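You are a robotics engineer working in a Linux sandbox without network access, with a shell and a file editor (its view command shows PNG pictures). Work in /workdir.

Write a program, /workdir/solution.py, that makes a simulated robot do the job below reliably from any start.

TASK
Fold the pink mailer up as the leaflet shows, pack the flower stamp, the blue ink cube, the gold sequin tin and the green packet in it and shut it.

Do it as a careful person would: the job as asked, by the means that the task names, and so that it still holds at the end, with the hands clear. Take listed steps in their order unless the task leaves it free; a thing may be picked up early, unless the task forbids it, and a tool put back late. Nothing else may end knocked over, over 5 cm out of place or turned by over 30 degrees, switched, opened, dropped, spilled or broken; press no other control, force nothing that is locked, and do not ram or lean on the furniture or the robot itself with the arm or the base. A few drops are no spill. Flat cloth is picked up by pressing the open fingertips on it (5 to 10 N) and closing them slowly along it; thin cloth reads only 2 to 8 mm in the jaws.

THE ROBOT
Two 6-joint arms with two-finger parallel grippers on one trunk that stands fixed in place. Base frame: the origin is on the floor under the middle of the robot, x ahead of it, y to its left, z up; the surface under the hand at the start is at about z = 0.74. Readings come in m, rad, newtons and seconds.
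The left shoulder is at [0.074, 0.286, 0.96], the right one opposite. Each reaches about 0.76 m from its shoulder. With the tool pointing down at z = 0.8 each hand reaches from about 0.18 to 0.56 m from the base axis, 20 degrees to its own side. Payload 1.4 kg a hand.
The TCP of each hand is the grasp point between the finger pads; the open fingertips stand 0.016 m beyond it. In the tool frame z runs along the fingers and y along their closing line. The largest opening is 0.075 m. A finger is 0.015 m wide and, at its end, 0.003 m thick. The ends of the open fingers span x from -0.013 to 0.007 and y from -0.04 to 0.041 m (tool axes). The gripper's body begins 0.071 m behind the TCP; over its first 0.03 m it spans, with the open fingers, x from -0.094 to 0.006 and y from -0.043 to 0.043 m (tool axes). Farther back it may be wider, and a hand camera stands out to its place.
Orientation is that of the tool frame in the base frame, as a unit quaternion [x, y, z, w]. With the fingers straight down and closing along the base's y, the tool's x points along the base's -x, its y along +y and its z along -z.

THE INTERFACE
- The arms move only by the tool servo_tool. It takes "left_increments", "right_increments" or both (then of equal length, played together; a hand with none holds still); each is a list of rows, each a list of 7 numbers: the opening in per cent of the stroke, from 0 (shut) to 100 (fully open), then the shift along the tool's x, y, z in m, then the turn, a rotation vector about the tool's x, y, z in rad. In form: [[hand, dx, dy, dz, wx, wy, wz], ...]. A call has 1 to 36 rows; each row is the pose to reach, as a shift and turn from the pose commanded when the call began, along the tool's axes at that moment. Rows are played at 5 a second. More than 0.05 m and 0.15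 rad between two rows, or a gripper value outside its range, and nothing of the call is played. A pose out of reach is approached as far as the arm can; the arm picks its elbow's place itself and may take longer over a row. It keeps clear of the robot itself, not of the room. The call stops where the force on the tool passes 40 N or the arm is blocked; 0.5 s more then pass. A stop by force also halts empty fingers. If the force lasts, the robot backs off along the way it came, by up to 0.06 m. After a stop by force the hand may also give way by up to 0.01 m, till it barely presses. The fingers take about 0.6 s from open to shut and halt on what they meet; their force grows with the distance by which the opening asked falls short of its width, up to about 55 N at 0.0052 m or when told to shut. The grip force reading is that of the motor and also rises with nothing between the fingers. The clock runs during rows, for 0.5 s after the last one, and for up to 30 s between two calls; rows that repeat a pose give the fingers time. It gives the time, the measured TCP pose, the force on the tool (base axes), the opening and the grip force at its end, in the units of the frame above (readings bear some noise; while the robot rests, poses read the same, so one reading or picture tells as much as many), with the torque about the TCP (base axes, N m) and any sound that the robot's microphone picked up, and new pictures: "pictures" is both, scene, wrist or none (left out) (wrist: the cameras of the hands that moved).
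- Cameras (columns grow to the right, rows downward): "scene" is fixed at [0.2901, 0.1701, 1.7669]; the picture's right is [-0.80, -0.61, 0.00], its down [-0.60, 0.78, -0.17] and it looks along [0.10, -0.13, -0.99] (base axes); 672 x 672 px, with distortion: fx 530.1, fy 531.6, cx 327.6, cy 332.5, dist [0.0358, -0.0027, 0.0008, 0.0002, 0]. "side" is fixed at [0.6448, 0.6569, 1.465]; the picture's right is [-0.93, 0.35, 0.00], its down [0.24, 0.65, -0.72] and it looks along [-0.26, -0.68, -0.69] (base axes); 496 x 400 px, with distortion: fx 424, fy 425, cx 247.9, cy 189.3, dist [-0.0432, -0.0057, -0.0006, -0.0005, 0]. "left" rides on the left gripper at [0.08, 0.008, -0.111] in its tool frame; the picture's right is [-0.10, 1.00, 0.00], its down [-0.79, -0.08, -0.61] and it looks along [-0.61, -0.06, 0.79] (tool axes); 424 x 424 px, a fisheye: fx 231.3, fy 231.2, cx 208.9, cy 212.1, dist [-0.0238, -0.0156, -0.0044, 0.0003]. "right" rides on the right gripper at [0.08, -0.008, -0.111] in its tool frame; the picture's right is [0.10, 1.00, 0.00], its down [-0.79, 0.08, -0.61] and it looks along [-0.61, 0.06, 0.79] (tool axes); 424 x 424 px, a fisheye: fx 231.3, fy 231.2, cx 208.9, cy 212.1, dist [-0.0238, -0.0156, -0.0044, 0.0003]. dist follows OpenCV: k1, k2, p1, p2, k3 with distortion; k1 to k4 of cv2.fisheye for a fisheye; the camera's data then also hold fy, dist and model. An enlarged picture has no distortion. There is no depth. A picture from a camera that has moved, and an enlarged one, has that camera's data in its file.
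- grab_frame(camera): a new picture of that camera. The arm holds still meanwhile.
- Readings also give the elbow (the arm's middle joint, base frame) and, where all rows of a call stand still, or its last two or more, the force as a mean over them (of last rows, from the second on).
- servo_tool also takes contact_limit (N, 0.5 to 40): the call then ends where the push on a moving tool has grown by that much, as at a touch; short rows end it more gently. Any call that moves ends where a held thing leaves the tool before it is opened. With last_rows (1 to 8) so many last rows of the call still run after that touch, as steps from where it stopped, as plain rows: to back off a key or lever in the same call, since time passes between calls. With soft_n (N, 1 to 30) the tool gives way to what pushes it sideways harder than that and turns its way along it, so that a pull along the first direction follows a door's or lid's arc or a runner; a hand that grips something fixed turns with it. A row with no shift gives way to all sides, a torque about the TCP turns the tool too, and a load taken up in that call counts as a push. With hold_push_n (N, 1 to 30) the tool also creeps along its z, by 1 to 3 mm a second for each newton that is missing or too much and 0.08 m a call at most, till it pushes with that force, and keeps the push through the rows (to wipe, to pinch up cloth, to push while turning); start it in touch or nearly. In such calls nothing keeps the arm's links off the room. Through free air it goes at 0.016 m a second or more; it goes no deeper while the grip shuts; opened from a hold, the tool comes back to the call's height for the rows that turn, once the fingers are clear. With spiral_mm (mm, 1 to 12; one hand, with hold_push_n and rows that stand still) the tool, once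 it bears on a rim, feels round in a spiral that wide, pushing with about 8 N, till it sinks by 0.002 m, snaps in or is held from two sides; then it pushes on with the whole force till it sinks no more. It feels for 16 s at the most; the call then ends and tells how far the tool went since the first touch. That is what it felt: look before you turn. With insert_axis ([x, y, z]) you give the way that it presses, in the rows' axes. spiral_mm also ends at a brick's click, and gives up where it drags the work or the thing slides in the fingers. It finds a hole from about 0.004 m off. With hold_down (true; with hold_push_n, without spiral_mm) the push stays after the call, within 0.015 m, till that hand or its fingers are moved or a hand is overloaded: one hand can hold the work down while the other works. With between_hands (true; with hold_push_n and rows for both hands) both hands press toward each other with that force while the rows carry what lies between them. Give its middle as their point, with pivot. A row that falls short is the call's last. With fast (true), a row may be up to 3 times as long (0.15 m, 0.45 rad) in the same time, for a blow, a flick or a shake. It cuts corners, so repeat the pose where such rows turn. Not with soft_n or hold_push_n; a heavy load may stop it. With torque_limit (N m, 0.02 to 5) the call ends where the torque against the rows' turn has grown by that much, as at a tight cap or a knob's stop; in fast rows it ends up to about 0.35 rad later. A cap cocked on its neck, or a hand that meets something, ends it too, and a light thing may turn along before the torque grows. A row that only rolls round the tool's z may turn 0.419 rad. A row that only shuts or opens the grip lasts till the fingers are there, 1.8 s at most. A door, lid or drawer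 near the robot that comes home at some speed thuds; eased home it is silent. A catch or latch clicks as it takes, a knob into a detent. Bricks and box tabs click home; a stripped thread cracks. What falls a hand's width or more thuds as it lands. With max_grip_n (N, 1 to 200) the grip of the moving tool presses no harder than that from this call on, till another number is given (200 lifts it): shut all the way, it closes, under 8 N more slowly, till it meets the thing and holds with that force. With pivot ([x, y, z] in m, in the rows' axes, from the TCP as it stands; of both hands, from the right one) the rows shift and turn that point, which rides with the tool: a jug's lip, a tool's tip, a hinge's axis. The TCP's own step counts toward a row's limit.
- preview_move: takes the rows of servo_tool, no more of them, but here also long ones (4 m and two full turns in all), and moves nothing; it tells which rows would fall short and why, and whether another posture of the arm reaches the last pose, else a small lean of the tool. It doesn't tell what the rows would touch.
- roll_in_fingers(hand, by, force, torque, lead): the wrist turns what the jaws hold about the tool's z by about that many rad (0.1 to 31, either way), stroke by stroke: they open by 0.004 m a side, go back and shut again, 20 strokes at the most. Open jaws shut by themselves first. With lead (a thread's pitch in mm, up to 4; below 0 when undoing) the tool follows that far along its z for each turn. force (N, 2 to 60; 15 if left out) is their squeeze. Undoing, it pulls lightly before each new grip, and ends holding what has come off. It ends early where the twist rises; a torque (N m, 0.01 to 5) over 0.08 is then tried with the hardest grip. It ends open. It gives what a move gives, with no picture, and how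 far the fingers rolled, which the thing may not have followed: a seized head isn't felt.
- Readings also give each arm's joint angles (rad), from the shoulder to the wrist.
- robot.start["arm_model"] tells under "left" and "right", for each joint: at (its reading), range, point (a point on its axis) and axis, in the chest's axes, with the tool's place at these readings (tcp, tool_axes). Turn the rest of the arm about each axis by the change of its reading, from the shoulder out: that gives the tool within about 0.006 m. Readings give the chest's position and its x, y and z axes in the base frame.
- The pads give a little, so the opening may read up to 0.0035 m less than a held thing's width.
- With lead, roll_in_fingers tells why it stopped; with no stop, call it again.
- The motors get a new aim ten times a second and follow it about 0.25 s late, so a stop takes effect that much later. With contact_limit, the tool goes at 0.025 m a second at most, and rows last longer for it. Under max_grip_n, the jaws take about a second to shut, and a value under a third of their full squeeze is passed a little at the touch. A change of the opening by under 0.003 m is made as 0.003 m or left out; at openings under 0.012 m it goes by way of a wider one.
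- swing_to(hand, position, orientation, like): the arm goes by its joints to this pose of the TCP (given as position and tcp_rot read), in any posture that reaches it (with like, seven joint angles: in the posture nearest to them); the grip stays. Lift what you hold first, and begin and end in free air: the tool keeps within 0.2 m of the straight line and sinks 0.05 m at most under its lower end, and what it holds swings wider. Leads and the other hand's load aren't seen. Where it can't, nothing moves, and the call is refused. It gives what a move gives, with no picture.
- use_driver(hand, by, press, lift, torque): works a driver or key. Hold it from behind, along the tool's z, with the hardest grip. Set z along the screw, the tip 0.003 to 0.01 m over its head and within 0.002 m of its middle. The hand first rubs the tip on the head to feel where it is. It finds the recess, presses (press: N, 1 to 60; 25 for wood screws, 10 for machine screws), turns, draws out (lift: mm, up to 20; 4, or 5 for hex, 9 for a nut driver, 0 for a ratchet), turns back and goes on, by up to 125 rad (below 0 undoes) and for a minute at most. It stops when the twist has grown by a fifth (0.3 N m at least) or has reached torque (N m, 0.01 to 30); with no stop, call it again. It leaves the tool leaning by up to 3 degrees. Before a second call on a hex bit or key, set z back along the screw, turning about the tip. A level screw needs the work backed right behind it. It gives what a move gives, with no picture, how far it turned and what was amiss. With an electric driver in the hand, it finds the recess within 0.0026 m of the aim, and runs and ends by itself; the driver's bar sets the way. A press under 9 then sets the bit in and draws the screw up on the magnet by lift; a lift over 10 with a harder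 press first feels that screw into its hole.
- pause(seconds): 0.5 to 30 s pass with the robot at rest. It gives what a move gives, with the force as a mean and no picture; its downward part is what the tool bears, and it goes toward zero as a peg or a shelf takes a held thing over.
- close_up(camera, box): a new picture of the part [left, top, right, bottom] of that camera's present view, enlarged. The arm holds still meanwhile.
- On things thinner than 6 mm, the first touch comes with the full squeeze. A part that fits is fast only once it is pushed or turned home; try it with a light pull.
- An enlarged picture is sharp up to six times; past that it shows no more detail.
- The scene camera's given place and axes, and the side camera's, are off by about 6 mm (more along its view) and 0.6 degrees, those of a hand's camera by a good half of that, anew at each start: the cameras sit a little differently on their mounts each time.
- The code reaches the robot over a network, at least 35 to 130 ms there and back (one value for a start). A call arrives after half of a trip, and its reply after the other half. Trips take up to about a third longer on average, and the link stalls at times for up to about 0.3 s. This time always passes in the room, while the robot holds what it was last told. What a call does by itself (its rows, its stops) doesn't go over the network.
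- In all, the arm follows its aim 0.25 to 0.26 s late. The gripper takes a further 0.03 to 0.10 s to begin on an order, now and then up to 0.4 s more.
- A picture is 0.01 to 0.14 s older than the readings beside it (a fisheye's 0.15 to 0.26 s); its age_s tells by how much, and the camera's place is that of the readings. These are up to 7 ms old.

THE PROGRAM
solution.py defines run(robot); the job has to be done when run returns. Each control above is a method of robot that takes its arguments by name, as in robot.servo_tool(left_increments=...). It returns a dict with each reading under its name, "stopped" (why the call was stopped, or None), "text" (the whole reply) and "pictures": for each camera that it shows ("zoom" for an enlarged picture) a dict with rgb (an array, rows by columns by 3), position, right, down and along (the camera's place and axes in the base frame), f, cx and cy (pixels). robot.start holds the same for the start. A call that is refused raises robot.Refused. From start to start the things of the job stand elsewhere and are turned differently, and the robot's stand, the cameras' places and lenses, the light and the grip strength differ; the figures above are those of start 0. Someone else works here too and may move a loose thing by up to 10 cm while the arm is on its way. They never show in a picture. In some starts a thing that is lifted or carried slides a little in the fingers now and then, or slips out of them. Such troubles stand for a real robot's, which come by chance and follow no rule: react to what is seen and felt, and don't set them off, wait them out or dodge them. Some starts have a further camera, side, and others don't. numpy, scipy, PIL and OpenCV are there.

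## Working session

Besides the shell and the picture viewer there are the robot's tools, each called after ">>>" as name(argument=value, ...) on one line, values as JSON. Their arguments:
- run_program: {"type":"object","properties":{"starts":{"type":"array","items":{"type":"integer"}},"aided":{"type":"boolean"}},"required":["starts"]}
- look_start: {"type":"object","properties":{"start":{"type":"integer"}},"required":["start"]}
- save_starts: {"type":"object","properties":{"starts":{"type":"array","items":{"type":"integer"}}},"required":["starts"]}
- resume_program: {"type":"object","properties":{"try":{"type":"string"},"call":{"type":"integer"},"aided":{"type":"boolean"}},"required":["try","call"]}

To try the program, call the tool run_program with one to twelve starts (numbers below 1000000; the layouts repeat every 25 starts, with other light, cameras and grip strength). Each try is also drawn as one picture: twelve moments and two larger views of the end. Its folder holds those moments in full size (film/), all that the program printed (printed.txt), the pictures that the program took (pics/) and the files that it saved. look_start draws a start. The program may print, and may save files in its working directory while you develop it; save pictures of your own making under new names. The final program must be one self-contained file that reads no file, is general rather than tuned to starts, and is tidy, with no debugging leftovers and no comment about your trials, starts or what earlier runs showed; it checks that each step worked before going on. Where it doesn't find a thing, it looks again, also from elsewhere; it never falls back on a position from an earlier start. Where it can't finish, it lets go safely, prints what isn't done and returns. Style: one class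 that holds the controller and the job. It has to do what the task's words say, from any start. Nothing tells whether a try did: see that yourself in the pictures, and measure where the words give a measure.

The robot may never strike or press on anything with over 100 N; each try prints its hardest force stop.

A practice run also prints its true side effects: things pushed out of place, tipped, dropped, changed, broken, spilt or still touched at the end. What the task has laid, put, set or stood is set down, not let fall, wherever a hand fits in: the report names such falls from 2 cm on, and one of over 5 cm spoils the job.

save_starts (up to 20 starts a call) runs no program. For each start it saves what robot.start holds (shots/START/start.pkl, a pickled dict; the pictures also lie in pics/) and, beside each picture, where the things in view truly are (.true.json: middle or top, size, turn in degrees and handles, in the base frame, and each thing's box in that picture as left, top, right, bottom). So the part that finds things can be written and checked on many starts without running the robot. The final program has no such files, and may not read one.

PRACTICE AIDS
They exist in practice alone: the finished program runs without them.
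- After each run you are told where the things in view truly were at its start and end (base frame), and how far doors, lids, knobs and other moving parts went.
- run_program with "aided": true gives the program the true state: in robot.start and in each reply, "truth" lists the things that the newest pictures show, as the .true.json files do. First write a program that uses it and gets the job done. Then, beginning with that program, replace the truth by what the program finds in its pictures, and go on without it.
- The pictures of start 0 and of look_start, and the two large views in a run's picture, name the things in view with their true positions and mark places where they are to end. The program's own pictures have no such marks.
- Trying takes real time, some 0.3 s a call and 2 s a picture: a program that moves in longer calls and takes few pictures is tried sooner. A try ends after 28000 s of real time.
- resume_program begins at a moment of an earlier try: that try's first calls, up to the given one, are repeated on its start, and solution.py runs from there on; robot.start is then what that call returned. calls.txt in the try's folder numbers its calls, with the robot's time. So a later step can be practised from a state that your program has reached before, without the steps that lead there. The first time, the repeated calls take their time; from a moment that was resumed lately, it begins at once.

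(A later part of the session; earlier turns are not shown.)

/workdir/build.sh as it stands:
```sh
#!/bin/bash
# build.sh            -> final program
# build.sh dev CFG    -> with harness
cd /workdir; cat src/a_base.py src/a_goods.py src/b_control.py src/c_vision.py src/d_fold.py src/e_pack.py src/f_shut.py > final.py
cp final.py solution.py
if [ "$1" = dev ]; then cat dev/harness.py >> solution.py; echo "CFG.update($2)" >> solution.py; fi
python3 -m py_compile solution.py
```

>>> resume_program(try="113_start1005", call=417, aided=true)

```text
start 1005: the program ran to its end; ended at 895 s after 140 calls; force stops 0; side effects: none; picture: runs/117_start1005/film.png
truly, at the start (base frame, m): pink mailer middle [0.323, 0.194, 0.741], turned -99.0 degrees; flower stamp middle [0.503, -0.335, 0.757], turned 8.0 degrees; pink mailer inside top [0.327, 0.194, 0.743], turned -99.0 degrees; blue ink cube middle [0.502, -0.262, 0.757], turned -6.0 degrees; gold sequin tin middle [0.5, -0.188, 0.757], turned 2.0 degrees; green packet middle [0.498, -0.115, 0.757], turned 6.0 degrees; pink mailer right outer wall middle [0.302, 0.066, 0.741], turned to 0.0 degrees (shut 90.0, open 0.0); pink mailer right front ear middle [0.213, 0.088, 0.741], turned to -0.0 degrees (shut 90.0, open 0.0); pink mailer right wall top middle [0.296, 0.032, 0.741], turned to 0.0 degrees (shut 90.0, open 0.0); pink mailer right inner wall middle [0.291, -0.002, 0.741], turned to 0.0 degrees (shut 90.0, open 0.0); pink mailer right back ear middle [0.394, 0.059, 0.741], turned to 0.0 degrees (shut 90.0, open 0.0); pink mailer front wall middle [0.231, 0.209, 0.741], turned to 0.0 degrees (shut 90.0, open 0.0); pink mailer back wall middle [0.415, 0.179, 0.741], turned to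 -0.0 degrees (shut 90.0, open 0.0); swap goods board middle [0.501, -0.225, 0.744], turned 2.0 degrees; pink mailer right lid wing middle [0.488, 0.055, 0.741], turned to 0.0 degrees (shut 90.0, open 0.0); pink mailer left front ear middle [0.252, 0.33, 0.741], turned to -0.0 degrees (shut 90.0, open 0.0)
truly, at the end (base frame, m): pink mailer middle [0.404, 0.063, 0.741], turned -84.0 degrees; flower stamp middle [0.429, 0.099, 0.751], turned 6.0 degrees; pink mailer inside top [0.408, 0.063, 0.743], turned -84.0 degrees; blue ink cube middle [0.444, 0.033, 0.751], turned 4.0 degrees; gold sequin tin middle [0.374, 0.096, 0.751], turned -8.0 degrees; green packet middle [0.372, 0.025, 0.751], turned -84.0 degrees; pink mailer right wall top middle [0.413, -0.032, 0.804], turned to 90.5 degrees (shut 90.0, open 0.0); pink mailer left wall top middle [0.394, 0.158, 0.804], turned to 92.2 degrees (shut 90.0, open 0.0); pink mailer right outer wall middle [0.414, -0.035, 0.773], turned to 89.6 degrees (shut 90.0, open 0.0); pink mailer left outer wall middle [0.394, 0.161, 0.773], turned to 89.6 degrees (shut 90.0, open 0.0); pink mailer right front ear middle [0.379, -0.035, 0.772], turned to 89.5 degrees (shut 90.0, open 0.0); pink mailer right lid wing middle [0.413, -0.024, 0.779], turned to 89.2 degrees (shut 90.0, open 0.0); pink mailer right inner wall middle [0.413, -0.028, 0.773], turned to 88.8 degrees (shut 90.0, open 0.0); pink mailer left front ear middle [0.36, 0.154, 0.772], turned to 89.5 degrees (shut 90.0, open 0.0); pink mailer left lid wing middle [0.396, 0.149, 0.779], turned to 91.0 degrees (shut 90.0, open 0.0); pink mailer left inner wall middle [0.395, 0.154, 0.773], turned to 87.1 degrees (shut 90.0, open 0.0)
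truly, parts that move: pink mailer right outer wall turns from 90 (shut) to 0 (open) degrees: 0 at the start, -18 to 90.4 on the way, 89.6 at the end; pink mailer right front ear turns from 90 (shut) to 0 (open) degrees: -0 at the start, -59.9 to 157 on the way, 89.5 at the end; pink mailer right wall top turns from 90 (shut) to 0 (open) degrees: 0 at the start, -0.3 to 98.8 on the way, 90.5 at the end; pink mailer right inner wall turns from 90 (shut) to 0 (open) degrees: 0 at the start, 0 to 109.6 on the way, 88.8 at the end; pink mailer right back ear turns from 90 (shut) to 0 (open) degrees: 0 at the start, -70.4 to 143.7 on the way, 89.5 at the end; pink mailer front wall turns from 90 (shut) to 0 (open) degrees: 0 at the start, 0 to 155.3 on the way, 89.7 at the end; pink mailer back wall turns from 90 (shut) to 0 (open) degrees: -0 at the start, -0.1 to 92.2 on the way, 89.2 at the end; pink mailer right lid wing turns from 90 (shut) to 0 (open) degrees: 0 at the start, 0 to 153.1 on the way, 89.2 at the end
resumed 113_start1005 14
== 13 packing the green packet @417 t=653.0 real=0
  look28 #422 share=0.88 box=[408.5  60.6   7.4] d=[ 5.5 -1.4 -0.6] tilt=0.0 lid=-26
  look29 #461 share=0.91 box=[405.3  59.5   5.9] d=[ 5.3 -1.5 -0.1] tilt=0.0 
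== 14 the right wing @473 t=741.6 real=97
  look30 #478 share=0.88 box=[406.   59.4   5.9] d=[ 6.  -1.6 -0.1] tilt=0.0 lid=-27
  look31 #499 share=0.87 box=[406.9  61.2   6.1] d=[ 4.9 -1.8 -0.9] tilt=0.0 lid=-1 RW=95/89
== 15 the left wing @499 t=788.3 real=180
  look32 #514 share=0.87 box=[406.7  59.8   5.6] d=[ 5.7 -2.2 -0.4] tilt=0.0 lid=-1 LW=86/91
== 16 shutting the lid @514 t=817.7 real=232
  look33 #523 share=0.81 box=[407.1  62.7   5.4] d=[ 6.1 -1.3 -0.6] tilt=0.0 lid=-1
  look34 #533 share=0.84 box=[407.7  62.3   5. ] d=[ 6.7 -1.7  0. ] tilt=0.0 lid=-5 tuck=43/43
  look35 #557 share=0.92 box=[410.1  60.6   5.2] d=[ 6.1 -2.4 -0.8] tilt=0.0 lid=88 tuck=85
```

```bash
cd /workdir; ./build.sh dev "loud=False"; rm -rf src_118; cp -r src src_118
```

```text
(no output)
```

>>> run_program(starts=[2004,2007,2011,2012,2013,2014,2015,2016,2017,2018,2019,2020])

```text
start 2004: the program ran to its end; ended at 806 s after 520 calls; force stops 0; side effects: none; picture: runs/118_start2004/film.png
truly, at the start (base frame, m): pink mailer middle [0.418, 0.217, 0.741], turned -103.0 degrees; flower stamp middle [0.312, -0.145, 0.757], turned -92.0 degrees; pink mailer inside top [0.421, 0.216, 0.743], turned -103.0 degrees; blue ink cube middle [0.385, -0.155, 0.757], turned -106.0 degrees; gold sequin tin middle [0.458, -0.165, 0.757], turned -98.0 degrees; green packet middle [0.53, -0.175, 0.757], turned -94.0 degrees; pink mailer right front ear middle [0.301, 0.117, 0.741], turned to -0.0 degrees (shut 90.0, open 0.0); pink mailer right outer wall middle [0.389, 0.09, 0.741], turned to 0.0 degrees (shut 90.0, open 0.0); pink mailer right wall top middle [0.382, 0.056, 0.741], turned to 0.0 degrees (shut 90.0, open 0.0); pink mailer front wall middle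 [0.327, 0.237, 0.741], turned to 0.0 degrees (shut 90.0, open 0.0); pink mailer right inner wall middle [0.374, 0.023, 0.741], turned to 0.0 degrees (shut 90.0, open 0.0); swap goods board middle [0.421, -0.16, 0.744], turned -98.0 degrees; pink mailer right back ear middle [0.48, 0.078, 0.741], turned to 0.0 degrees (shut 90.0, open 0.0); pink mailer back wall middle [0.509, 0.197, 0.741], turned to -0.0 degrees (shut 90.0, open 0.0); pink mailer left front ear middle [0.355, 0.356, 0.741], turned to -0.0 degrees (shut 90.0, open 0.0); pink mailer left outer wall middle [0.446, 0.344, 0.741], turned to 0.0 degrees (shut 90.0, open 0.0)
truly, at the end (base frame, m): pink mailer middle [0.422, 0.063, 0.741], turned -83.0 degrees; flower stamp middle [0.448, 0.101, 0.751], turned -172.0 degrees; pink mailer inside top [0.426, 0.064, 0.743], turned -83.0 degrees; blue ink cube middle [0.464, 0.034, 0.751], turned -81.0 degrees; gold sequin tin middle [0.395, 0.095, 0.751], turned -94.0 degrees; green packet middle [0.4, 0.025, 0.751], turned -82.0 degrees; pink mailer right wall top middle [0.435, -0.031, 0.805], turned to 89.1 degrees (shut 90.0, open 0.0); pink mailer left wall top middle [0.41, 0.158, 0.804], turned to 90.5 degrees (shut 90.0, open 0.0); swap goods board middle [0.421, -0.16, 0.744], turned -98.0 degrees; pink mailer right outer wall middle [0.435, -0.034, 0.773], turned to 89.6 degrees (shut 90.0, open 0.0); pink mailer left outer wall middle [0.409, 0.161, 0.773], turned to 89.6 degrees (shut 90.0, open 0.0); pink mailer right front ear middle [0.401, -0.035, 0.772], turned to 89.5 degrees (shut 90.0, open 0.0); pink mailer right lid wing middle [0.434, -0.023, 0.779], turned to 89.1 degrees (shut 90.0, open 0.0); pink mailer right inner wall middle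 [0.434, -0.027, 0.774], turned to 90.3 degrees (shut 90.0, open 0.0); pink mailer left lid wing middle [0.412, 0.15, 0.779], turned to 90.2 degrees (shut 90.0, open 0.0); pink mailer left inner wall middle [0.41, 0.154, 0.773], turned to 88.8 degrees (shut 90.0, open 0.0)
truly, parts that move: pink mailer right front ear turns from 90 (shut) to 0 (open) degrees: -0 at the start, -60.9 to 153.5 on the way, 89.5 at the end; pink mailer right outer wall turns from 90 (shut) to 0 (open) degrees: 0 at the start, -16 to 90.4 on the way, 89.6 at the end; pink mailer right wall top turns from 90 (shut) to 0 (open) degrees: 0 at the start, -0.2 to 99 on the way, 89.1 at the end; pink mailer front wall turns from 90 (shut) to 0 (open) degrees: 0 at the start, 0 to 155.6 on the way, 89.5 at the end; pink mailer right inner wall turns from 90 (shut) to 0 (open) degrees: 0 at the start, 0 to 106.3 on the way, 90.3 at the end; pink mailer right back ear turns from 90 (shut) to 0 (open) degrees: 0 at the start, -73.3 to 146.6 on the way, 89.5 at the end; pink mailer back wall turns from 90 (shut) to 0 (open) degrees: -0 at the start, -0.1 to 92.2 on the way, 90.6 at the end; pink mailer left front ear turns from 90 (shut) to 0 (open) degrees: -0 at the start, -60.9 to 157.7 on the way, 89.5 at the end
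== 0 finding the blank @0 t=0.0 real=0
   {'fold': [410.0, 180.0, 7.0], 'flat': [365.0, 180.0, 8.0], 'pack': [405.0, 60.0, 8.0]} [406.1 218.4 -12.3] None
== 1 fetching far goods @27 t=25.7 real=48
== 2 laying the blank out @36 t=44.0 real=82
== 3 the back wall @62 t=73.5 real=133
== 4 the front wall @131 t=183.8 real=337
== 5 the left ears @153 t=221.1 real=393
== 6 the right ears @177 t=275.2 real=498
== 7 the right wall @200 t=327.3 real=601
== 8 the left wall @250 t=401.7 real=762
== 9 bringing the box near @290 t=462.5 real=894
== 10 packing the flower stamp @307 t=485.8 real=933
== 11 packing the blue ink cube @339 t=530.8 real=997
== 12 packing the gold sequin tin @371 t=573.0 real=1051
== 13 packing the green packet @403 t=614.2 real=1110
== 14 the right wing @435 t=655.5 real=1170
== 15 the left wing @462 t=701.9 real=1263
== 16 shutting the lid @477 t=730.7 real=1316

start 2007: the program ran to its end; ended at 859 s after 544 calls; force stops 0; side effects: none; picture: runs/118_start2007/film.png
truly, at the start (base frame, m): pink mailer middle [0.342, 0.081, 0.741], turned -82.0 degrees; flower stamp middle [0.481, -0.457, 0.757], turned 6.0 degrees; pink mailer inside top [0.345, 0.082, 0.743], turned -82.0 degrees; blue ink cube middle [0.48, -0.384, 0.757], turned -8.0 degrees; gold sequin tin middle [0.48, -0.31, 0.757], turned 0.0 degrees; green packet middle [0.479, -0.237, 0.757], turned 4.0 degrees; pink mailer front wall middle [0.25, 0.068, 0.741], turned to 0.0 degrees (shut 90.0, open 0.0); pink mailer right front ear middle [0.269, -0.053, 0.741], turned to -0.0 degrees (shut 90.0, open 0.0); pink mailer right outer wall middle [0.36, -0.047, 0.741], turned to 0.0 degrees (shut 90.0, open 0.0); pink mailer right wall top middle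 [0.365, -0.082, 0.741], turned to 0.0 degrees (shut 90.0, open 0.0); pink mailer left front ear middle [0.233, 0.189, 0.741], turned to -0.0 degrees (shut 90.0, open 0.0); pink mailer back wall middle [0.434, 0.095, 0.741], turned to -0.0 degrees (shut 90.0, open 0.0); pink mailer left outer wall middle [0.323, 0.21, 0.741], turned to 0.0 degrees (shut 90.0, open 0.0); pink mailer right inner wall middle [0.37, -0.116, 0.741], turned to 0.0 degrees (shut 90.0, open 0.0); pink mailer right back ear middle [0.45, -0.027, 0.741], turned to 0.0 degrees (shut 90.0, open 0.0); pink mailer left wall top middle [0.318, 0.244, 0.741], turned to 0.0 degrees (shut 90.0, open 0.0)
truly, at the end (base frame, m): pink mailer middle [0.413, 0.067, 0.741], turned -85.0 degrees; flower stamp middle [0.441, 0.102, 0.751], turned 5.0 degrees; pink mailer inside top [0.417, 0.068, 0.743], turned -85.0 degrees; blue ink cube middle [0.457, 0.036, 0.751], turned 6.0 degrees; gold sequin tin middle [0.385, 0.097, 0.751], turned 18.0 degrees; green packet middle [0.397, 0.029, 0.751], turned 5.0 degrees; pink mailer left wall top middle [0.404, 0.162, 0.804], turned to 91.6 degrees (shut 90.0, open 0.0); pink mailer left outer wall middle [0.404, 0.165, 0.773], turned to 89.6 degrees (shut 90.0, open 0.0); pink mailer right wall top middle [0.422, -0.027, 0.805], turned to 88.5 degrees (shut 90.0, open 0.0); pink mailer left front ear middle [0.37, 0.159, 0.772], turned to 89.5 degrees (shut 90.0, open 0.0); pink mailer left lid wing middle [0.406, 0.154, 0.779], turned to 90.1 degrees (shut 90.0, open 0.0); pink mailer left inner wall middle [0.405, 0.158, 0.773], turned to 87.7 degrees (shut 90.0, open 0.0); pink mailer left back ear middle [0.438, 0.165, 0.771], turned to 89.6 degrees (shut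 90.0, open 0.0); pink mailer right outer wall middle [0.422, -0.031, 0.773], turned to 89.6 degrees (shut 90.0, open 0.0); pink mailer right lid wing middle [0.422, -0.02, 0.779], turned to 89.1 degrees (shut 90.0, open 0.0); pink mailer right inner wall middle [0.422, -0.024, 0.774], turned to 90.9 degrees (shut 90.0, open 0.0)
truly, parts that move: pink mailer front wall turns from 90 (shut) to 0 (open) degrees: 0 at the start, 0 to 154.7 on the way, 89.4 at the end; pink mailer right front ear turns from 90 (shut) to 0 (open) degrees: -0 at the start, -58 to 153.1 on the way, 89.5 at the end; pink mailer right outer wall turns from 90 (shut) to 0 (open) degrees: 0 at the start, -11.1 to 90.4 on the way, 89.6 at the end; pink mailer right wall top turns from 90 (shut) to 0 (open) degrees: 0 at the start, -0.3 to 98.3 on the way, 88.5 at the end; pink mailer left front ear turns from 90 (shut) to 0 (open) degrees: -0 at the start, -58 to 155.4 on the way, 89.5 at the end; pink mailer back wall turns from 90 (shut) to 0 (open) degrees: -0 at the start, -0.1 to 92.2 on the way, 89.2 at the end; pink mailer left outer wall turns from 90 (shut) to 0 (open) degrees: 0 at the start, 0 to 90.4 on the way, 89.6 at the end; pink mailer right inner wall turns from 90 (shut) to 0 (open) degrees: 0 at the start, 0 to 110 on the way, 90.9 at the end
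== 0 finding the blank @0 t=0.0 real=0
   {'fold': [410.0, 120.0, 7.0], 'flat': [365.0, 120.0, 4.0], 'pack': [405.0, 60.0, 8.0]} [341.8  84.9   8.7] None
== 1 fetching far goods @27 t=26.3 real=46
== 2 laying the blank out @36 t=43.0 real=79
== 3 the back wall @49 t=58.2 real=105
== 4 the front wall @116 t=166.9 real=311
== 5 the left ears @137 t=203.7 real=364
== 6 the right ears @160 t=255.3 real=473
== 7 the right wall @183 t=308.5 real=582
== 8 the left wall @231 t=382.2 real=753
== 9 bringing the box near @272 t=446.0 real=897
== 10 packing the flower stamp @289 t=468.1 real=930
== 11 packing the blue ink cube @321 t=514.0 real=999
== 12 packing the gold sequin tin @353 t=557.5 real=1066
Trouble with packing the gold sequin tin: the right hand does not hold the good.
== 13 packing the green packet @419 t=650.4 real=1187
== 14 the right wing @457 t=704.8 real=1267
== 15 the left wing @483 t=751.2 real=1356
== 16 shutting the lid @498 t=780.2 real=1420

start 2011: the program ran to its end; ended at 880 s after 562 calls; force stops 0; side effects: none; picture: runs/118_start2011/film.png
truly, at the start (base frame, m): pink mailer middle [0.331, 0.162, 0.741], turned -76.0 degrees; flower stamp middle [0.663, 0.039, 0.757], turned 169.0 degrees; pink mailer inside top [0.335, 0.163, 0.743], turned -76.0 degrees; blue ink cube middle [0.641, -0.031, 0.757], turned 155.0 degrees; gold sequin tin middle [0.62, -0.102, 0.757], turned 163.0 degrees; green packet middle [0.598, -0.171, 0.757], turned 167.0 degrees; pink mailer front wall middle [0.241, 0.139, 0.741], turned to 0.0 degrees (shut 90.0, open 0.0); pink mailer left front ear middle [0.212, 0.258, 0.741], turned to -0.0 degrees (shut 90.0, open 0.0); pink mailer right inner wall middle [0.381, -0.031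, 0.741], turned to 0.0 degrees (shut 90.0, open 0.0); pink mailer left outer wall middle [0.299, 0.288, 0.741], turned to 0.0 degrees (shut 90.0, open 0.0); pink mailer back wall middle [0.421, 0.186, 0.741], turned to -0.0 degrees (shut 90.0, open 0.0); pink mailer right wall top middle [0.372, 0.003, 0.741], turned to 0.0 degrees (shut 90.0, open 0.0); pink mailer right front ear middle [0.273, 0.021, 0.741], turned to -0.0 degrees (shut 90.0, open 0.0); pink mailer right outer wall middle [0.364, 0.036, 0.741], turned to 0.0 degrees (shut 90.0, open 0.0); pink mailer left wall top middle [0.29, 0.322, 0.741], turned to 0.0 degrees (shut 90.0, open 0.0); pink mailer left back ear middle [0.389, 0.304, 0.741], turned to 0.0 degrees (shut 90.0, open 0.0)
truly, at the end (base frame, m): pink mailer middle [0.407, 0.067, 0.741], turned -82.0 degrees; flower stamp middle [0.437, 0.108, 0.751], turned -172.0 degrees; pink mailer inside top [0.411, 0.068, 0.743], turned -82.0 degrees; blue ink cube middle [0.443, 0.037, 0.751], turned 97.0 degrees; gold sequin tin middle [0.375, 0.097, 0.751], turned 141.0 degrees; green packet middle [0.391, 0.03, 0.751], turned -172.0 degrees; pink mailer right wall top middle [0.42, -0.027, 0.805], turned to 90.2 degrees (shut 90.0, open 0.0); pink mailer left wall top middle [0.395, 0.162, 0.804], turned to 90.7 degrees (shut 90.0, open 0.0); pink mailer right outer wall middle [0.42, -0.03, 0.773], turned to 89.6 degrees (shut 90.0, open 0.0); pink mailer left outer wall middle [0.394, 0.165, 0.773], turned to 89.6 degrees (shut 90.0, open 0.0); pink mailer right front ear middle [0.386, -0.032, 0.772], turned to 89.5 degrees (shut 90.0, open 0.0); pink mailer right lid wing middle [0.42, -0.019, 0.779], turned to 89.9 degrees (shut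 90.0, open 0.0); pink mailer right inner wall middle [0.42, -0.023, 0.773], turned to 89.1 degrees (shut 90.0, open 0.0); pink mailer left lid wing middle [0.396, 0.154, 0.779], turned to 89.6 degrees (shut 90.0, open 0.0); pink mailer left inner wall middle [0.395, 0.158, 0.773], turned to 88.7 degrees (shut 90.0, open 0.0); pink mailer left front ear middle [0.361, 0.157, 0.772], turned to 89.5 degrees (shut 90.0, open 0.0)
truly, parts that move: pink mailer front wall turns from 90 (shut) to 0 (open) degrees: 0 at the start, 0 to 156.4 on the way, 89.5 at the end; pink mailer left front ear turns from 90 (shut) to 0 (open) degrees: -0 at the start, -63.5 to 155.9 on the way, 89.5 at the end; pink mailer right inner wall turns from 90 (shut) to 0 (open) degrees: 0 at the start, 0 to 105.6 on the way, 89.1 at the end; pink mailer left outer wall turns from 90 (shut) to 0 (open) degrees: 0 at the start, 0 to 90.4 on the way, 89.6 at the end; pink mailer back wall turns from 90 (shut) to 0 (open) degrees: -0 at the start, -0.1 to 92.2 on the way, 89.4 at the end; pink mailer right wall top turns from 90 (shut) to 0 (open) degrees: 0 at the start, -0.2 to 98.2 on the way, 90.2 at the end; pink mailer right front ear turns from 90 (shut) to 0 (open) degrees: -0 at the start, -63.5 to 153.9 on the way, 89.5 at the end; pink mailer right outer wall turns from 90 (shut) to 0 (open) degrees: 0 at the start, -15 to 90.4 on the way, 89.6 at the end
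== 0 finding the blank @0 t=0.0 real=0
   {'fold': [400.0, 190.0, 7.0], 'flat': [345.0, 120.0, 12.0], 'pack': [405.0, 60.0, 8.0]} [335.8 158.5  14. ] None
== 1 fetching far goods @27 t=25.5 real=46
== 2 laying the blank out @55 t=79.0 real=135
== 3 the back wall @68 t=95.8 real=159
== 4 the front wall @135 t=203.3 real=379
== 5 the left ears @156 t=239.6 real=433
== 6 the right ears @179 t=290.9 real=536
== 7 the right wall @202 t=343.4 real=640
== 8 the left wall @252 t=416.9 real=809
== 9 bringing the box near @293 t=479.6 real=949
== 10 packing the flower stamp @310 t=502.8 real=989
== 11 packing the blue ink cube @350 t=560.1 real=1066
Trouble with packing the blue ink cube: the right hand does not hold the good.
== 12 packing the gold sequin tin @414 t=645.8 real=1178
== 13 packing the green packet @446 t=689.1 real=1246
== 14 the right wing @478 t=731.5 real=1308
== 15 the left wing @504 t=777.5 real=1400
== 16 shutting the lid @519 t=805.9 real=1446

start 2012: the program ran to its end; ended at 825 s after 520 calls; force stops 0; side effects: none; picture: runs/118_start2012/film.png
truly, at the start (base frame, m): pink mailer middle [0.445, 0.045, 0.741], turned -89.0 degrees; flower stamp middle [0.395, -0.292, 0.757], turned -95.0 degrees; pink mailer inside top [0.449, 0.045, 0.743], turned -89.0 degrees; blue ink cube middle [0.467, -0.305, 0.757], turned -109.0 degrees; gold sequin tin middle [0.54, -0.319, 0.757], turned -101.0 degrees; green packet middle [0.611, -0.332, 0.757], turned -97.0 degrees; pink mailer right inner wall middle [0.45, -0.154, 0.741], turned to 0.0 degrees (shut 90.0, open 0.0); pink mailer right front ear middle [0.357, -0.08, 0.741], turned to -0.0 degrees (shut 90.0, open 0.0); pink mailer front wall middle [0.353, 0.043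, 0.741], turned to 0.0 degrees (shut 90.0, open 0.0); pink mailer right wall top middle [0.449, -0.12, 0.741], turned to 0.0 degrees (shut 90.0, open 0.0); swap goods board middle [0.503, -0.312, 0.744], turned -101.0 degrees; pink mailer right outer wall middle [0.449, -0.085, 0.741], turned to 0.0 degrees (shut 90.0, open 0.0); pink mailer left front ear middle [0.351, 0.165, 0.741], turned to -0.0 degrees (shut 90.0, open 0.0); pink mailer left outer wall middle [0.442, 0.175, 0.741], turned to 0.0 degrees (shut 90.0, open 0.0); pink mailer right back ear middle [0.54, -0.075, 0.741], turned to 0.0 degrees (shut 90.0, open 0.0); pink mailer left wall top middle [0.441, 0.21, 0.741], turned to 0.0 degrees (shut 90.0, open 0.0)
truly, at the end (base frame, m): pink mailer middle [0.41, 0.077, 0.741], turned -82.0 degrees; flower stamp middle [0.443, 0.115, 0.751], turned -83.0 degrees; pink mailer inside top [0.414, 0.078, 0.743], turned -82.0 degrees; blue ink cube middle [0.454, 0.051, 0.751], turned -83.0 degrees; gold sequin tin middle [0.379, 0.106, 0.751], turned -93.0 degrees; green packet middle [0.383, 0.039, 0.751], turned -85.0 degrees; pink mailer right wall top middle [0.423, -0.017, 0.805], turned to 89.9 degrees (shut 90.0, open 0.0); pink mailer left wall top middle [0.398, 0.172, 0.805], turned to 90.3 degrees (shut 90.0, open 0.0); pink mailer right outer wall middle [0.423, -0.021, 0.773], turned to 89.6 degrees (shut 90.0, open 0.0); pink mailer left outer wall middle [0.397, 0.175, 0.773], turned to 89.6 degrees (shut 90.0, open 0.0); pink mailer right front ear middle [0.389, -0.022, 0.772], turned to 89.5 degrees (shut 90.0, open 0.0); pink mailer right lid wing middle [0.422, -0.009, 0.779], turned to 89.1 degrees (shut 90.0, open 0.0); pink mailer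 right inner wall middle [0.422, -0.013, 0.774], turned to 89.5 degrees (shut 90.0, open 0.0); pink mailer left inner wall middle [0.398, 0.168, 0.773], turned to 89.0 degrees (shut 90.0, open 0.0); pink mailer left lid wing middle [0.4, 0.162, 0.779], turned to 93.0 degrees (shut 90.0, open 0.0); pink mailer left front ear middle [0.364, 0.167, 0.772], turned to 89.5 degrees (shut 90.0, open 0.0)
truly, parts that move: pink mailer right inner wall turns from 90 (shut) to 0 (open) degrees: 0 at the start, 0 to 105.6 on the way, 89.5 at the end; pink mailer right front ear turns from 90 (shut) to 0 (open) degrees: -0 at the start, -60.4 to 154.5 on the way, 89.5 at the end; pink mailer front wall turns from 90 (shut) to 0 (open) degrees: 0 at the start, 0 to 155.5 on the way, 89.7 at the end; pink mailer right wall top turns from 90 (shut) to 0 (open) degrees: 0 at the start, -0.3 to 98.3 on the way, 89.9 at the end; pink mailer right outer wall turns from 90 (shut) to 0 (open) degrees: 0 at the start, -13.1 to 90.4 on the way, 89.6 at the end; pink mailer left front ear turns from 90 (shut) to 0 (open) degrees: -0 at the start, -60.4 to 156.3 on the way, 89.5 at the end; pink mailer left outer wall turns from 90 (shut) to 0 (open) degrees: 0 at the start, -0.1 to 90.4 on the way, 89.6 at the end; pink mailer right back ear turns from 90 (shut) to 0 (open) degrees: 0 at the start, -72 to 145.9 on the way, 89.6 at the end
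== 0 finding the blank @0 t=0.0 real=0
   {'fold': [410.0, 120.0, 7.0], 'flat': [365.0, 120.0, 8.0], 'pack': [405.0, 60.0, 8.0]} [442.6  43.1   1.2] None
== 1 fetching far goods @27 t=26.0 real=44
== 2 laying the blank out @36 t=45.0 real=85
== 3 the back wall @49 t=63.9 real=116
== 4 the front wall @118 t=175.3 real=324
== 5 the left ears @139 t=211.7 real=380
== 6 the right ears @162 t=263.0 real=493
== 7 the right wall @185 t=315.6 real=599
== 8 the left wall @232 t=386.4 real=758
== 9 bringing the box near @273 t=448.3 real=894
== 10 packing the flower stamp @290 t=470.4 real=934
== 11 packing the blue ink cube @322 t=513.8 real=1003
== 12 packing the gold sequin tin @360 t=566.8 real=1084
== 13 packing the green packet @398 t=620.6 real=1163
== 14 the right wing @436 t=674.3 real=1248
== 15 the left wing @462 t=720.8 real=1349
== 16 shutting the lid @477 t=749.8 real=1403

start 2013: the program ran to its end; ended at 818 s after 514 calls; force stops 0; side effects: none; picture: runs/118_start2013/film.png
truly, at the start (base frame, m): pink mailer middle [0.276, 0.149, 0.741], turned -53.0 degrees; flower stamp middle [0.475, -0.234, 0.757], turned 94.0 degrees; pink mailer inside top [0.279, 0.151, 0.743], turned -53.0 degrees; blue ink cube middle [0.402, -0.231, 0.757], turned 80.0 degrees; gold sequin tin middle [0.328, -0.229, 0.757], turned 88.0 degrees; green packet middle [0.255, -0.226, 0.757], turned 92.0 degrees; swap goods board middle [0.365, -0.23, 0.744], turned 88.0 degrees; pink mailer front wall middle [0.202, 0.093, 0.741], turned to 0.0 degrees (shut 90.0, open 0.0); pink mailer right front ear middle [0.276, -0.004, 0.741], turned to -0.0 degrees (shut 90.0, open 0.0); pink mailer right outer wall middle [0.354, 0.045, 0.741], turned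 to 0.0 degrees (shut 90.0, open 0.0); pink mailer right wall top middle [0.375, 0.017, 0.741], turned to 0.0 degrees (shut 90.0, open 0.0); pink mailer back wall middle [0.351, 0.204, 0.741], turned to -0.0 degrees (shut 90.0, open 0.0); pink mailer right back ear middle [0.423, 0.106, 0.741], turned to 0.0 degrees (shut 90.0, open 0.0); pink mailer right inner wall middle [0.395, -0.011, 0.741], turned to 0.0 degrees (shut 90.0, open 0.0); pink mailer left front ear middle [0.13, 0.192, 0.741], turned to -0.0 degrees (shut 90.0, open 0.0); pink mailer left outer wall middle [0.198, 0.253, 0.741], turned to 0.0 degrees (shut 90.0, open 0.0)
truly, at the end (base frame, m): pink mailer middle [0.418, 0.077, 0.741], turned -83.0 degrees; flower stamp middle [0.452, 0.113, 0.751], turned 97.0 degrees; pink mailer inside top [0.422, 0.078, 0.743], turned -83.0 degrees; blue ink cube middle [0.463, 0.047, 0.751], turned 97.0 degrees; gold sequin tin middle [0.39, 0.105, 0.751], turned 75.0 degrees; green packet middle [0.397, 0.038, 0.751], turned 97.0 degrees; pink mailer left wall top middle [0.406, 0.172, 0.804], turned to 90.8 degrees (shut 90.0, open 0.0); pink mailer left outer wall middle [0.406, 0.175, 0.773], turned to 89.6 degrees (shut 90.0, open 0.0); pink mailer right wall top middle [0.43, -0.017, 0.805], turned to 87.9 degrees (shut 90.0, open 0.0); pink mailer left front ear middle [0.372, 0.167, 0.772], turned to 89.5 degrees (shut 90.0, open 0.0); pink mailer left inner wall middle [0.407, 0.168, 0.773], turned to 88.6 degrees (shut 90.0, open 0.0); pink mailer left lid wing middle [0.408, 0.162, 0.779], turned to 93.2 degrees (shut 90.0, open 0.0); pink mailer left back ear middle [0.44, 0.176, 0.771], turned to 89.6 degrees (shut 90.0, open 0.0); pink mailer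 right outer wall middle [0.431, -0.021, 0.773], turned to 89.6 degrees (shut 90.0, open 0.0); pink mailer right front ear middle [0.396, -0.021, 0.772], turned to 89.5 degrees (shut 90.0, open 0.0); pink mailer right lid wing middle [0.43, -0.009, 0.779], turned to 89.1 degrees (shut 90.0, open 0.0)
truly, parts that move: pink mailer front wall turns from 90 (shut) to 0 (open) degrees: 0 at the start, 0 to 156.1 on the way, 89.5 at the end; pink mailer right front ear turns from 90 (shut) to 0 (open) degrees: -0 at the start, -62.5 to 153.5 on the way, 89.5 at the end; pink mailer right outer wall turns from 90 (shut) to 0 (open) degrees: 0 at the start, -13.5 to 90.4 on the way, 89.6 at the end; pink mailer right wall top turns from 90 (shut) to 0 (open) degrees: 0 at the start, -0.2 to 98.1 on the way, 87.9 at the end; pink mailer back wall turns from 90 (shut) to 0 (open) degrees: -0 at the start, -0.1 to 92.2 on the way, 89.3 at the end; pink mailer right back ear turns from 90 (shut) to 0 (open) degrees: 0 at the start, -69.9 to 147.1 on the way, 89.5 at the end; pink mailer right inner wall turns from 90 (shut) to 0 (open) degrees: 0 at the start, 0 to 109.9 on the way, 91.5 at the end; pink mailer left front ear turns from 90 (shut) to 0 (open) degrees: -0 at the start, -62.5 to 155.9 on the way, 89.5 at the end
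== 0 finding the blank @0 t=0.0 real=0
   {'fold': [405.0, 120.0, 7.0], 'flat': [345.0, 120.0, 20.0], 'pack': [405.0, 60.0, 8.0]} [277.2 148.8  36.7] None
== 1 fetching far goods @27 t=26.4 real=43
== 2 laying the blank out @36 t=45.9 real=84
== 3 the back wall @49 t=66.0 real=113
== 4 the front wall @115 t=176.3 real=324
== 5 the left ears @137 t=213.8 real=383
== 6 the right ears @160 t=265.5 real=496
== 7 the right wall @183 t=318.4 real=595
== 8 the left wall @232 t=392.6 real=761
== 9 bringing the box near @274 t=457.4 real=893
== 10 packing the flower stamp @291 t=479.5 real=926
== 11 packing the blue ink cube @323 t=522.9 real=982
== 12 packing the gold sequin tin @361 t=576.8 real=1060
== 13 packing the green packet @394 t=621.0 real=1126
== 14 the right wing @426 t=662.9 real=1191
== 15 the left wing @452 t=709.3 real=1278
== 16 shutting the lid @467 t=738.4 real=1330

start 2014: the program ran to its end; ended at 815 s after 508 calls; force stops 0; side effects: none; picture: runs/118_start2014/film.png
truly, at the start (base frame, m): pink mailer middle [0.345, 0.228, 0.741], turned -73.0 degrees; flower stamp middle [0.564, -0.272, 0.757], turned 82.0 degrees; pink mailer inside top [0.349, 0.229, 0.743], turned -73.0 degrees; blue ink cube middle [0.493, -0.255, 0.757], turned 68.0 degrees; gold sequin tin middle [0.421, -0.237, 0.757], turned 76.0 degrees; green packet middle [0.351, -0.22, 0.757], turned 80.0 degrees; pink mailer right front ear middle [0.293, 0.084, 0.741], turned to -0.0 degrees (shut 90.0, open 0.0); pink mailer right outer wall middle [0.383, 0.104, 0.741], turned to 0.0 degrees (shut 90.0, open 0.0); pink mailer right wall top middle [0.394, 0.071, 0.741], turned to 0.0 degrees (shut 90.0, open 0.0); pink mailer right inner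 wall middle [0.404, 0.038, 0.741], turned to 0.0 degrees (shut 90.0, open 0.0); pink mailer front wall middle [0.257, 0.201, 0.741], turned to 0.0 degrees (shut 90.0, open 0.0); pink mailer right back ear middle [0.469, 0.138, 0.741], turned to 0.0 degrees (shut 90.0, open 0.0); swap goods board middle [0.457, -0.246, 0.744], turned 76.0 degrees; pink mailer back wall middle [0.434, 0.256, 0.741], turned to -0.0 degrees (shut 90.0, open 0.0); pink mailer left front ear middle [0.222, 0.318, 0.741], turned to -0.0 degrees (shut 90.0, open 0.0); pink mailer left outer wall middle [0.307, 0.353, 0.741], turned to 0.0 degrees (shut 90.0, open 0.0)
truly, at the end (base frame, m): pink mailer middle [0.412, 0.064, 0.741], turned -83.0 degrees; flower stamp middle [0.447, 0.101, 0.751], turned 98.0 degrees; pink mailer inside top [0.416, 0.064, 0.743], turned -83.0 degrees; blue ink cube middle [0.457, 0.035, 0.751], turned 97.0 degrees; pink mailer right wall top middle [0.423, -0.031, 0.805], turned to 88.6 degrees (shut 90.0, open 0.0); pink mailer left wall top middle [0.401, 0.158, 0.804], turned to 90.8 degrees (shut 90.0, open 0.0); pink mailer right outer wall middle [0.424, -0.034, 0.773], turned to 89.6 degrees (shut 90.0, open 0.0); pink mailer left outer wall middle [0.401, 0.162, 0.773], turned to 89.6 degrees (shut 90.0, open 0.0); pink mailer right front ear middle [0.389, -0.035, 0.772], turned to 89.5 degrees (shut 90.0, open 0.0); pink mailer right lid wing middle [0.423, -0.023, 0.779], turned to 89.5 degrees (shut 90.0, open 0.0); pink mailer right inner wall middle [0.423, -0.027, 0.774], turned to 90.7 degrees (shut 90.0, open 0.0); pink mailer left lid wing middle [0.403, 0.15, 0.779], turned to 90.1 degrees (shut 90.0, open 0.0); pink mailer left inner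 wall middle [0.402, 0.155, 0.773], turned to 88.6 degrees (shut 90.0, open 0.0); pink mailer left front ear middle [0.367, 0.154, 0.772], turned to 89.5 degrees (shut 90.0, open 0.0); pink mailer left back ear middle [0.435, 0.162, 0.771], turned to 89.6 degrees (shut 90.0, open 0.0); pink mailer right back ear middle [0.457, -0.027, 0.771], turned to 89.5 degrees (shut 90.0, open 0.0)
truly, parts that move: pink mailer right front ear turns from 90 (shut) to 0 (open) degrees: -0 at the start, -65.9 to 153.7 on the way, 89.5 at the end; pink mailer right outer wall turns from 90 (shut) to 0 (open) degrees: 0 at the start, -13.3 to 90.4 on the way, 89.6 at the end; pink mailer right wall top turns from 90 (shut) to 0 (open) degrees: 0 at the start, -0.3 to 99 on the way, 88.6 at the end; pink mailer right inner wall turns from 90 (shut) to 0 (open) degrees: 0 at the start, 0 to 110.2 on the way, 90.7 at the end; pink mailer front wall turns from 90 (shut) to 0 (open) degrees: 0 at the start, 0 to 157.2 on the way, 89.6 at the end; pink mailer right back ear turns from 90 (shut) to 0 (open) degrees: 0 at the start, -69.4 to 147.3 on the way, 89.5 at the end; pink mailer back wall turns from 90 (shut) to 0 (open) degrees: -0 at the start, -0.1 to 92.2 on the way, 89.3 at the end; pink mailer left front ear turns from 90 (shut) to 0 (open) degrees: -0 at the start, -65.9 to 156.7 on the way, 89.5 at the end
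== 0 finding the blank @0 t=0.0 real=0
   {'fold': [410.0, 120.0, 7.0], 'flat': [345.0, 120.0, 20.0], 'pack': [405.0, 60.0, 8.0]} [344.9 230.1  17.1] None
== 1 fetching far goods @27 t=26.6 real=44
== 2 laying the blank out @36 t=43.8 real=81
== 3 the back wall @49 t=61.5 real=111
== 4 the front wall @116 t=173.1 real=328
== 5 the left ears @137 t=210.1 real=385
== 6 the right ears @160 t=261.7 real=495
== 7 the right wall @183 t=315.0 real=603
== 8 the left wall @231 t=388.3 real=774
== 9 bringing the box near @272 t=451.6 real=917
== 10 packing the flower stamp @289 t=474.3 real=956
== 11 packing the blue ink cube @321 t=519.8 real=1027
== 12 packing the gold sequin tin @353 t=563.8 real=1085
== 13 packing the green packet @391 t=618.0 real=1158
== 14 the right wing @424 t=662.1 real=1229
== 15 the left wing @450 t=708.8 real=1335
== 16 shutting the lid @465 t=737.9 real=1387

start 2015: the program ran to its end; ended at 797 s after 516 calls; force stops 0; side effects: none; picture: runs/118_start2015/film.png
truly, at the start (base frame, m): pink mailer middle [0.353, 0.152, 0.741], turned -74.0 degrees; flower stamp middle [0.652, -0.231, 0.757], turned 107.0 degrees; pink mailer inside top [0.357, 0.153, 0.743], turned -74.0 degrees; blue ink cube middle [0.581, -0.245, 0.757], turned 93.0 degrees; gold sequin tin middle [0.508, -0.259, 0.757], turned 101.0 degrees; green packet middle [0.436, -0.273, 0.757], turned 105.0 degrees; pink mailer front wall middle [0.264, 0.127, 0.741], turned to 0.0 degrees (shut 90.0, open 0.0); pink mailer right front ear middle [0.298, 0.01, 0.741], turned to -0.0 degrees (shut 90.0, open 0.0); pink mailer right outer wall middle [0.388, 0.027, 0.741], turned to 0.0 degrees (shut 90.0, open 0.0); pink mailer right wall top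 middle [0.398, -0.007, 0.741], turned to 0.0 degrees (shut 90.0, open 0.0); pink mailer back wall middle [0.443, 0.177, 0.741], turned to -0.0 degrees (shut 90.0, open 0.0); pink mailer right back ear middle [0.475, 0.059, 0.741], turned to 0.0 degrees (shut 90.0, open 0.0); pink mailer right inner wall middle [0.407, -0.04, 0.741], turned to 0.0 degrees (shut 90.0, open 0.0); pink mailer left front ear middle [0.232, 0.245, 0.741], turned to -0.0 degrees (shut 90.0, open 0.0); pink mailer left outer wall middle [0.318, 0.277, 0.741], turned to 0.0 degrees (shut 90.0, open 0.0); pink mailer left wall top middle [0.309, 0.311, 0.741], turned to 0.0 degrees (shut 90.0, open 0.0)
truly, at the end (base frame, m): pink mailer middle [0.42, 0.074, 0.741], turned -84.0 degrees; flower stamp middle [0.455, 0.113, 0.751], turned 97.0 degrees; pink mailer inside top [0.424, 0.074, 0.743], turned -84.0 degrees; blue ink cube middle [0.464, 0.044, 0.751], turned 95.0 degrees; gold sequin tin middle [0.389, 0.105, 0.751], turned 103.0 degrees; green packet middle [0.395, 0.036, 0.751], turned 96.0 degrees; pink mailer left wall top middle [0.411, 0.168, 0.804], turned to 91.1 degrees (shut 90.0, open 0.0); pink mailer left outer wall middle [0.41, 0.172, 0.773], turned to 89.6 degrees (shut 90.0, open 0.0); pink mailer right wall top middle [0.43, -0.021, 0.805], turned to 88.2 degrees (shut 90.0, open 0.0); pink mailer left lid wing middle [0.412, 0.16, 0.779], turned to 90.0 degrees (shut 90.0, open 0.0); pink mailer left inner wall middle [0.411, 0.165, 0.773], turned to 88.2 degrees (shut 90.0, open 0.0); pink mailer left front ear middle [0.376, 0.165, 0.772], turned to 89.5 degrees (shut 90.0, open 0.0); pink mailer left back ear middle [0.444, 0.172, 0.771], turned to 89.6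 degrees (shut 90.0, open 0.0); pink mailer right outer wall middle [0.43, -0.024, 0.773], turned to 89.6 degrees (shut 90.0, open 0.0); pink mailer right lid wing middle [0.43, -0.013, 0.779], turned to 89.1 degrees (shut 90.0, open 0.0); pink mailer right inner wall middle [0.43, -0.017, 0.774], turned to 91.2 degrees (shut 90.0, open 0.0)
truly, parts that move: pink mailer front wall turns from 90 (shut) to 0 (open) degrees: 0 at the start, 0 to 155.4 on the way, 89.4 at the end; pink mailer right front ear turns from 90 (shut) to 0 (open) degrees: -0 at the start, -60.3 to 154.6 on the way, 89.5 at the end; pink mailer right outer wall turns from 90 (shut) to 0 (open) degrees: 0 at the start, -12.2 to 90.4 on the way, 89.6 at the end; pink mailer right wall top turns from 90 (shut) to 0 (open) degrees: 0 at the start, -0.3 to 98.3 on the way, 88.2 at the end; pink mailer back wall turns from 90 (shut) to 0 (open) degrees: -0 at the start, -0.1 to 92.2 on the way, 89.2 at the end; pink mailer right back ear turns from 90 (shut) to 0 (open) degrees: 0 at the start, -67.7 to 146.8 on the way, 89.5 at the end; pink mailer right inner wall turns from 90 (shut) to 0 (open) degrees: 0 at the start, 0 to 110.9 on the way, 91.2 at the end; pink mailer left front ear turns from 90 (shut) to 0 (open) degrees: -0 at the start, -60.3 to 155.5 on the way, 89.5 at the end
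== 0 finding the blank @0 t=0.0 real=0
   {'fold': [410.0, 120.0, 7.0], 'flat': [355.0, 120.0, 20.0], 'pack': [405.0, 60.0, 8.0]} [348.5 145.7  15.9] None
== 1 fetching far goods @27 t=25.2 real=46
== 2 laying the blank out @36 t=43.0 real=80
== 3 the back wall @49 t=59.1 real=106
== 4 the front wall @116 t=164.8 real=304
== 5 the left ears @137 t=200.3 real=358
== 6 the right ears @160 t=250.9 real=463
== 7 the right wall @183 t=303.0 real=565
== 8 the left wall @231 t=374.3 real=722
== 9 bringing the box near @272 t=436.3 real=852
== 10 packing the flower stamp @289 t=457.7 real=887
== 11 packing the blue ink cube @321 t=501.4 real=949
== 12 packing the gold sequin tin @353 t=542.8 real=1008
== 13 packing the green packet @391 t=596.0 real=1084
== 14 the right wing @429 t=646.9 real=1157
== 15 the left wing @455 t=692.3 real=1251
== 16 shutting the lid @470 t=720.4 real=1301

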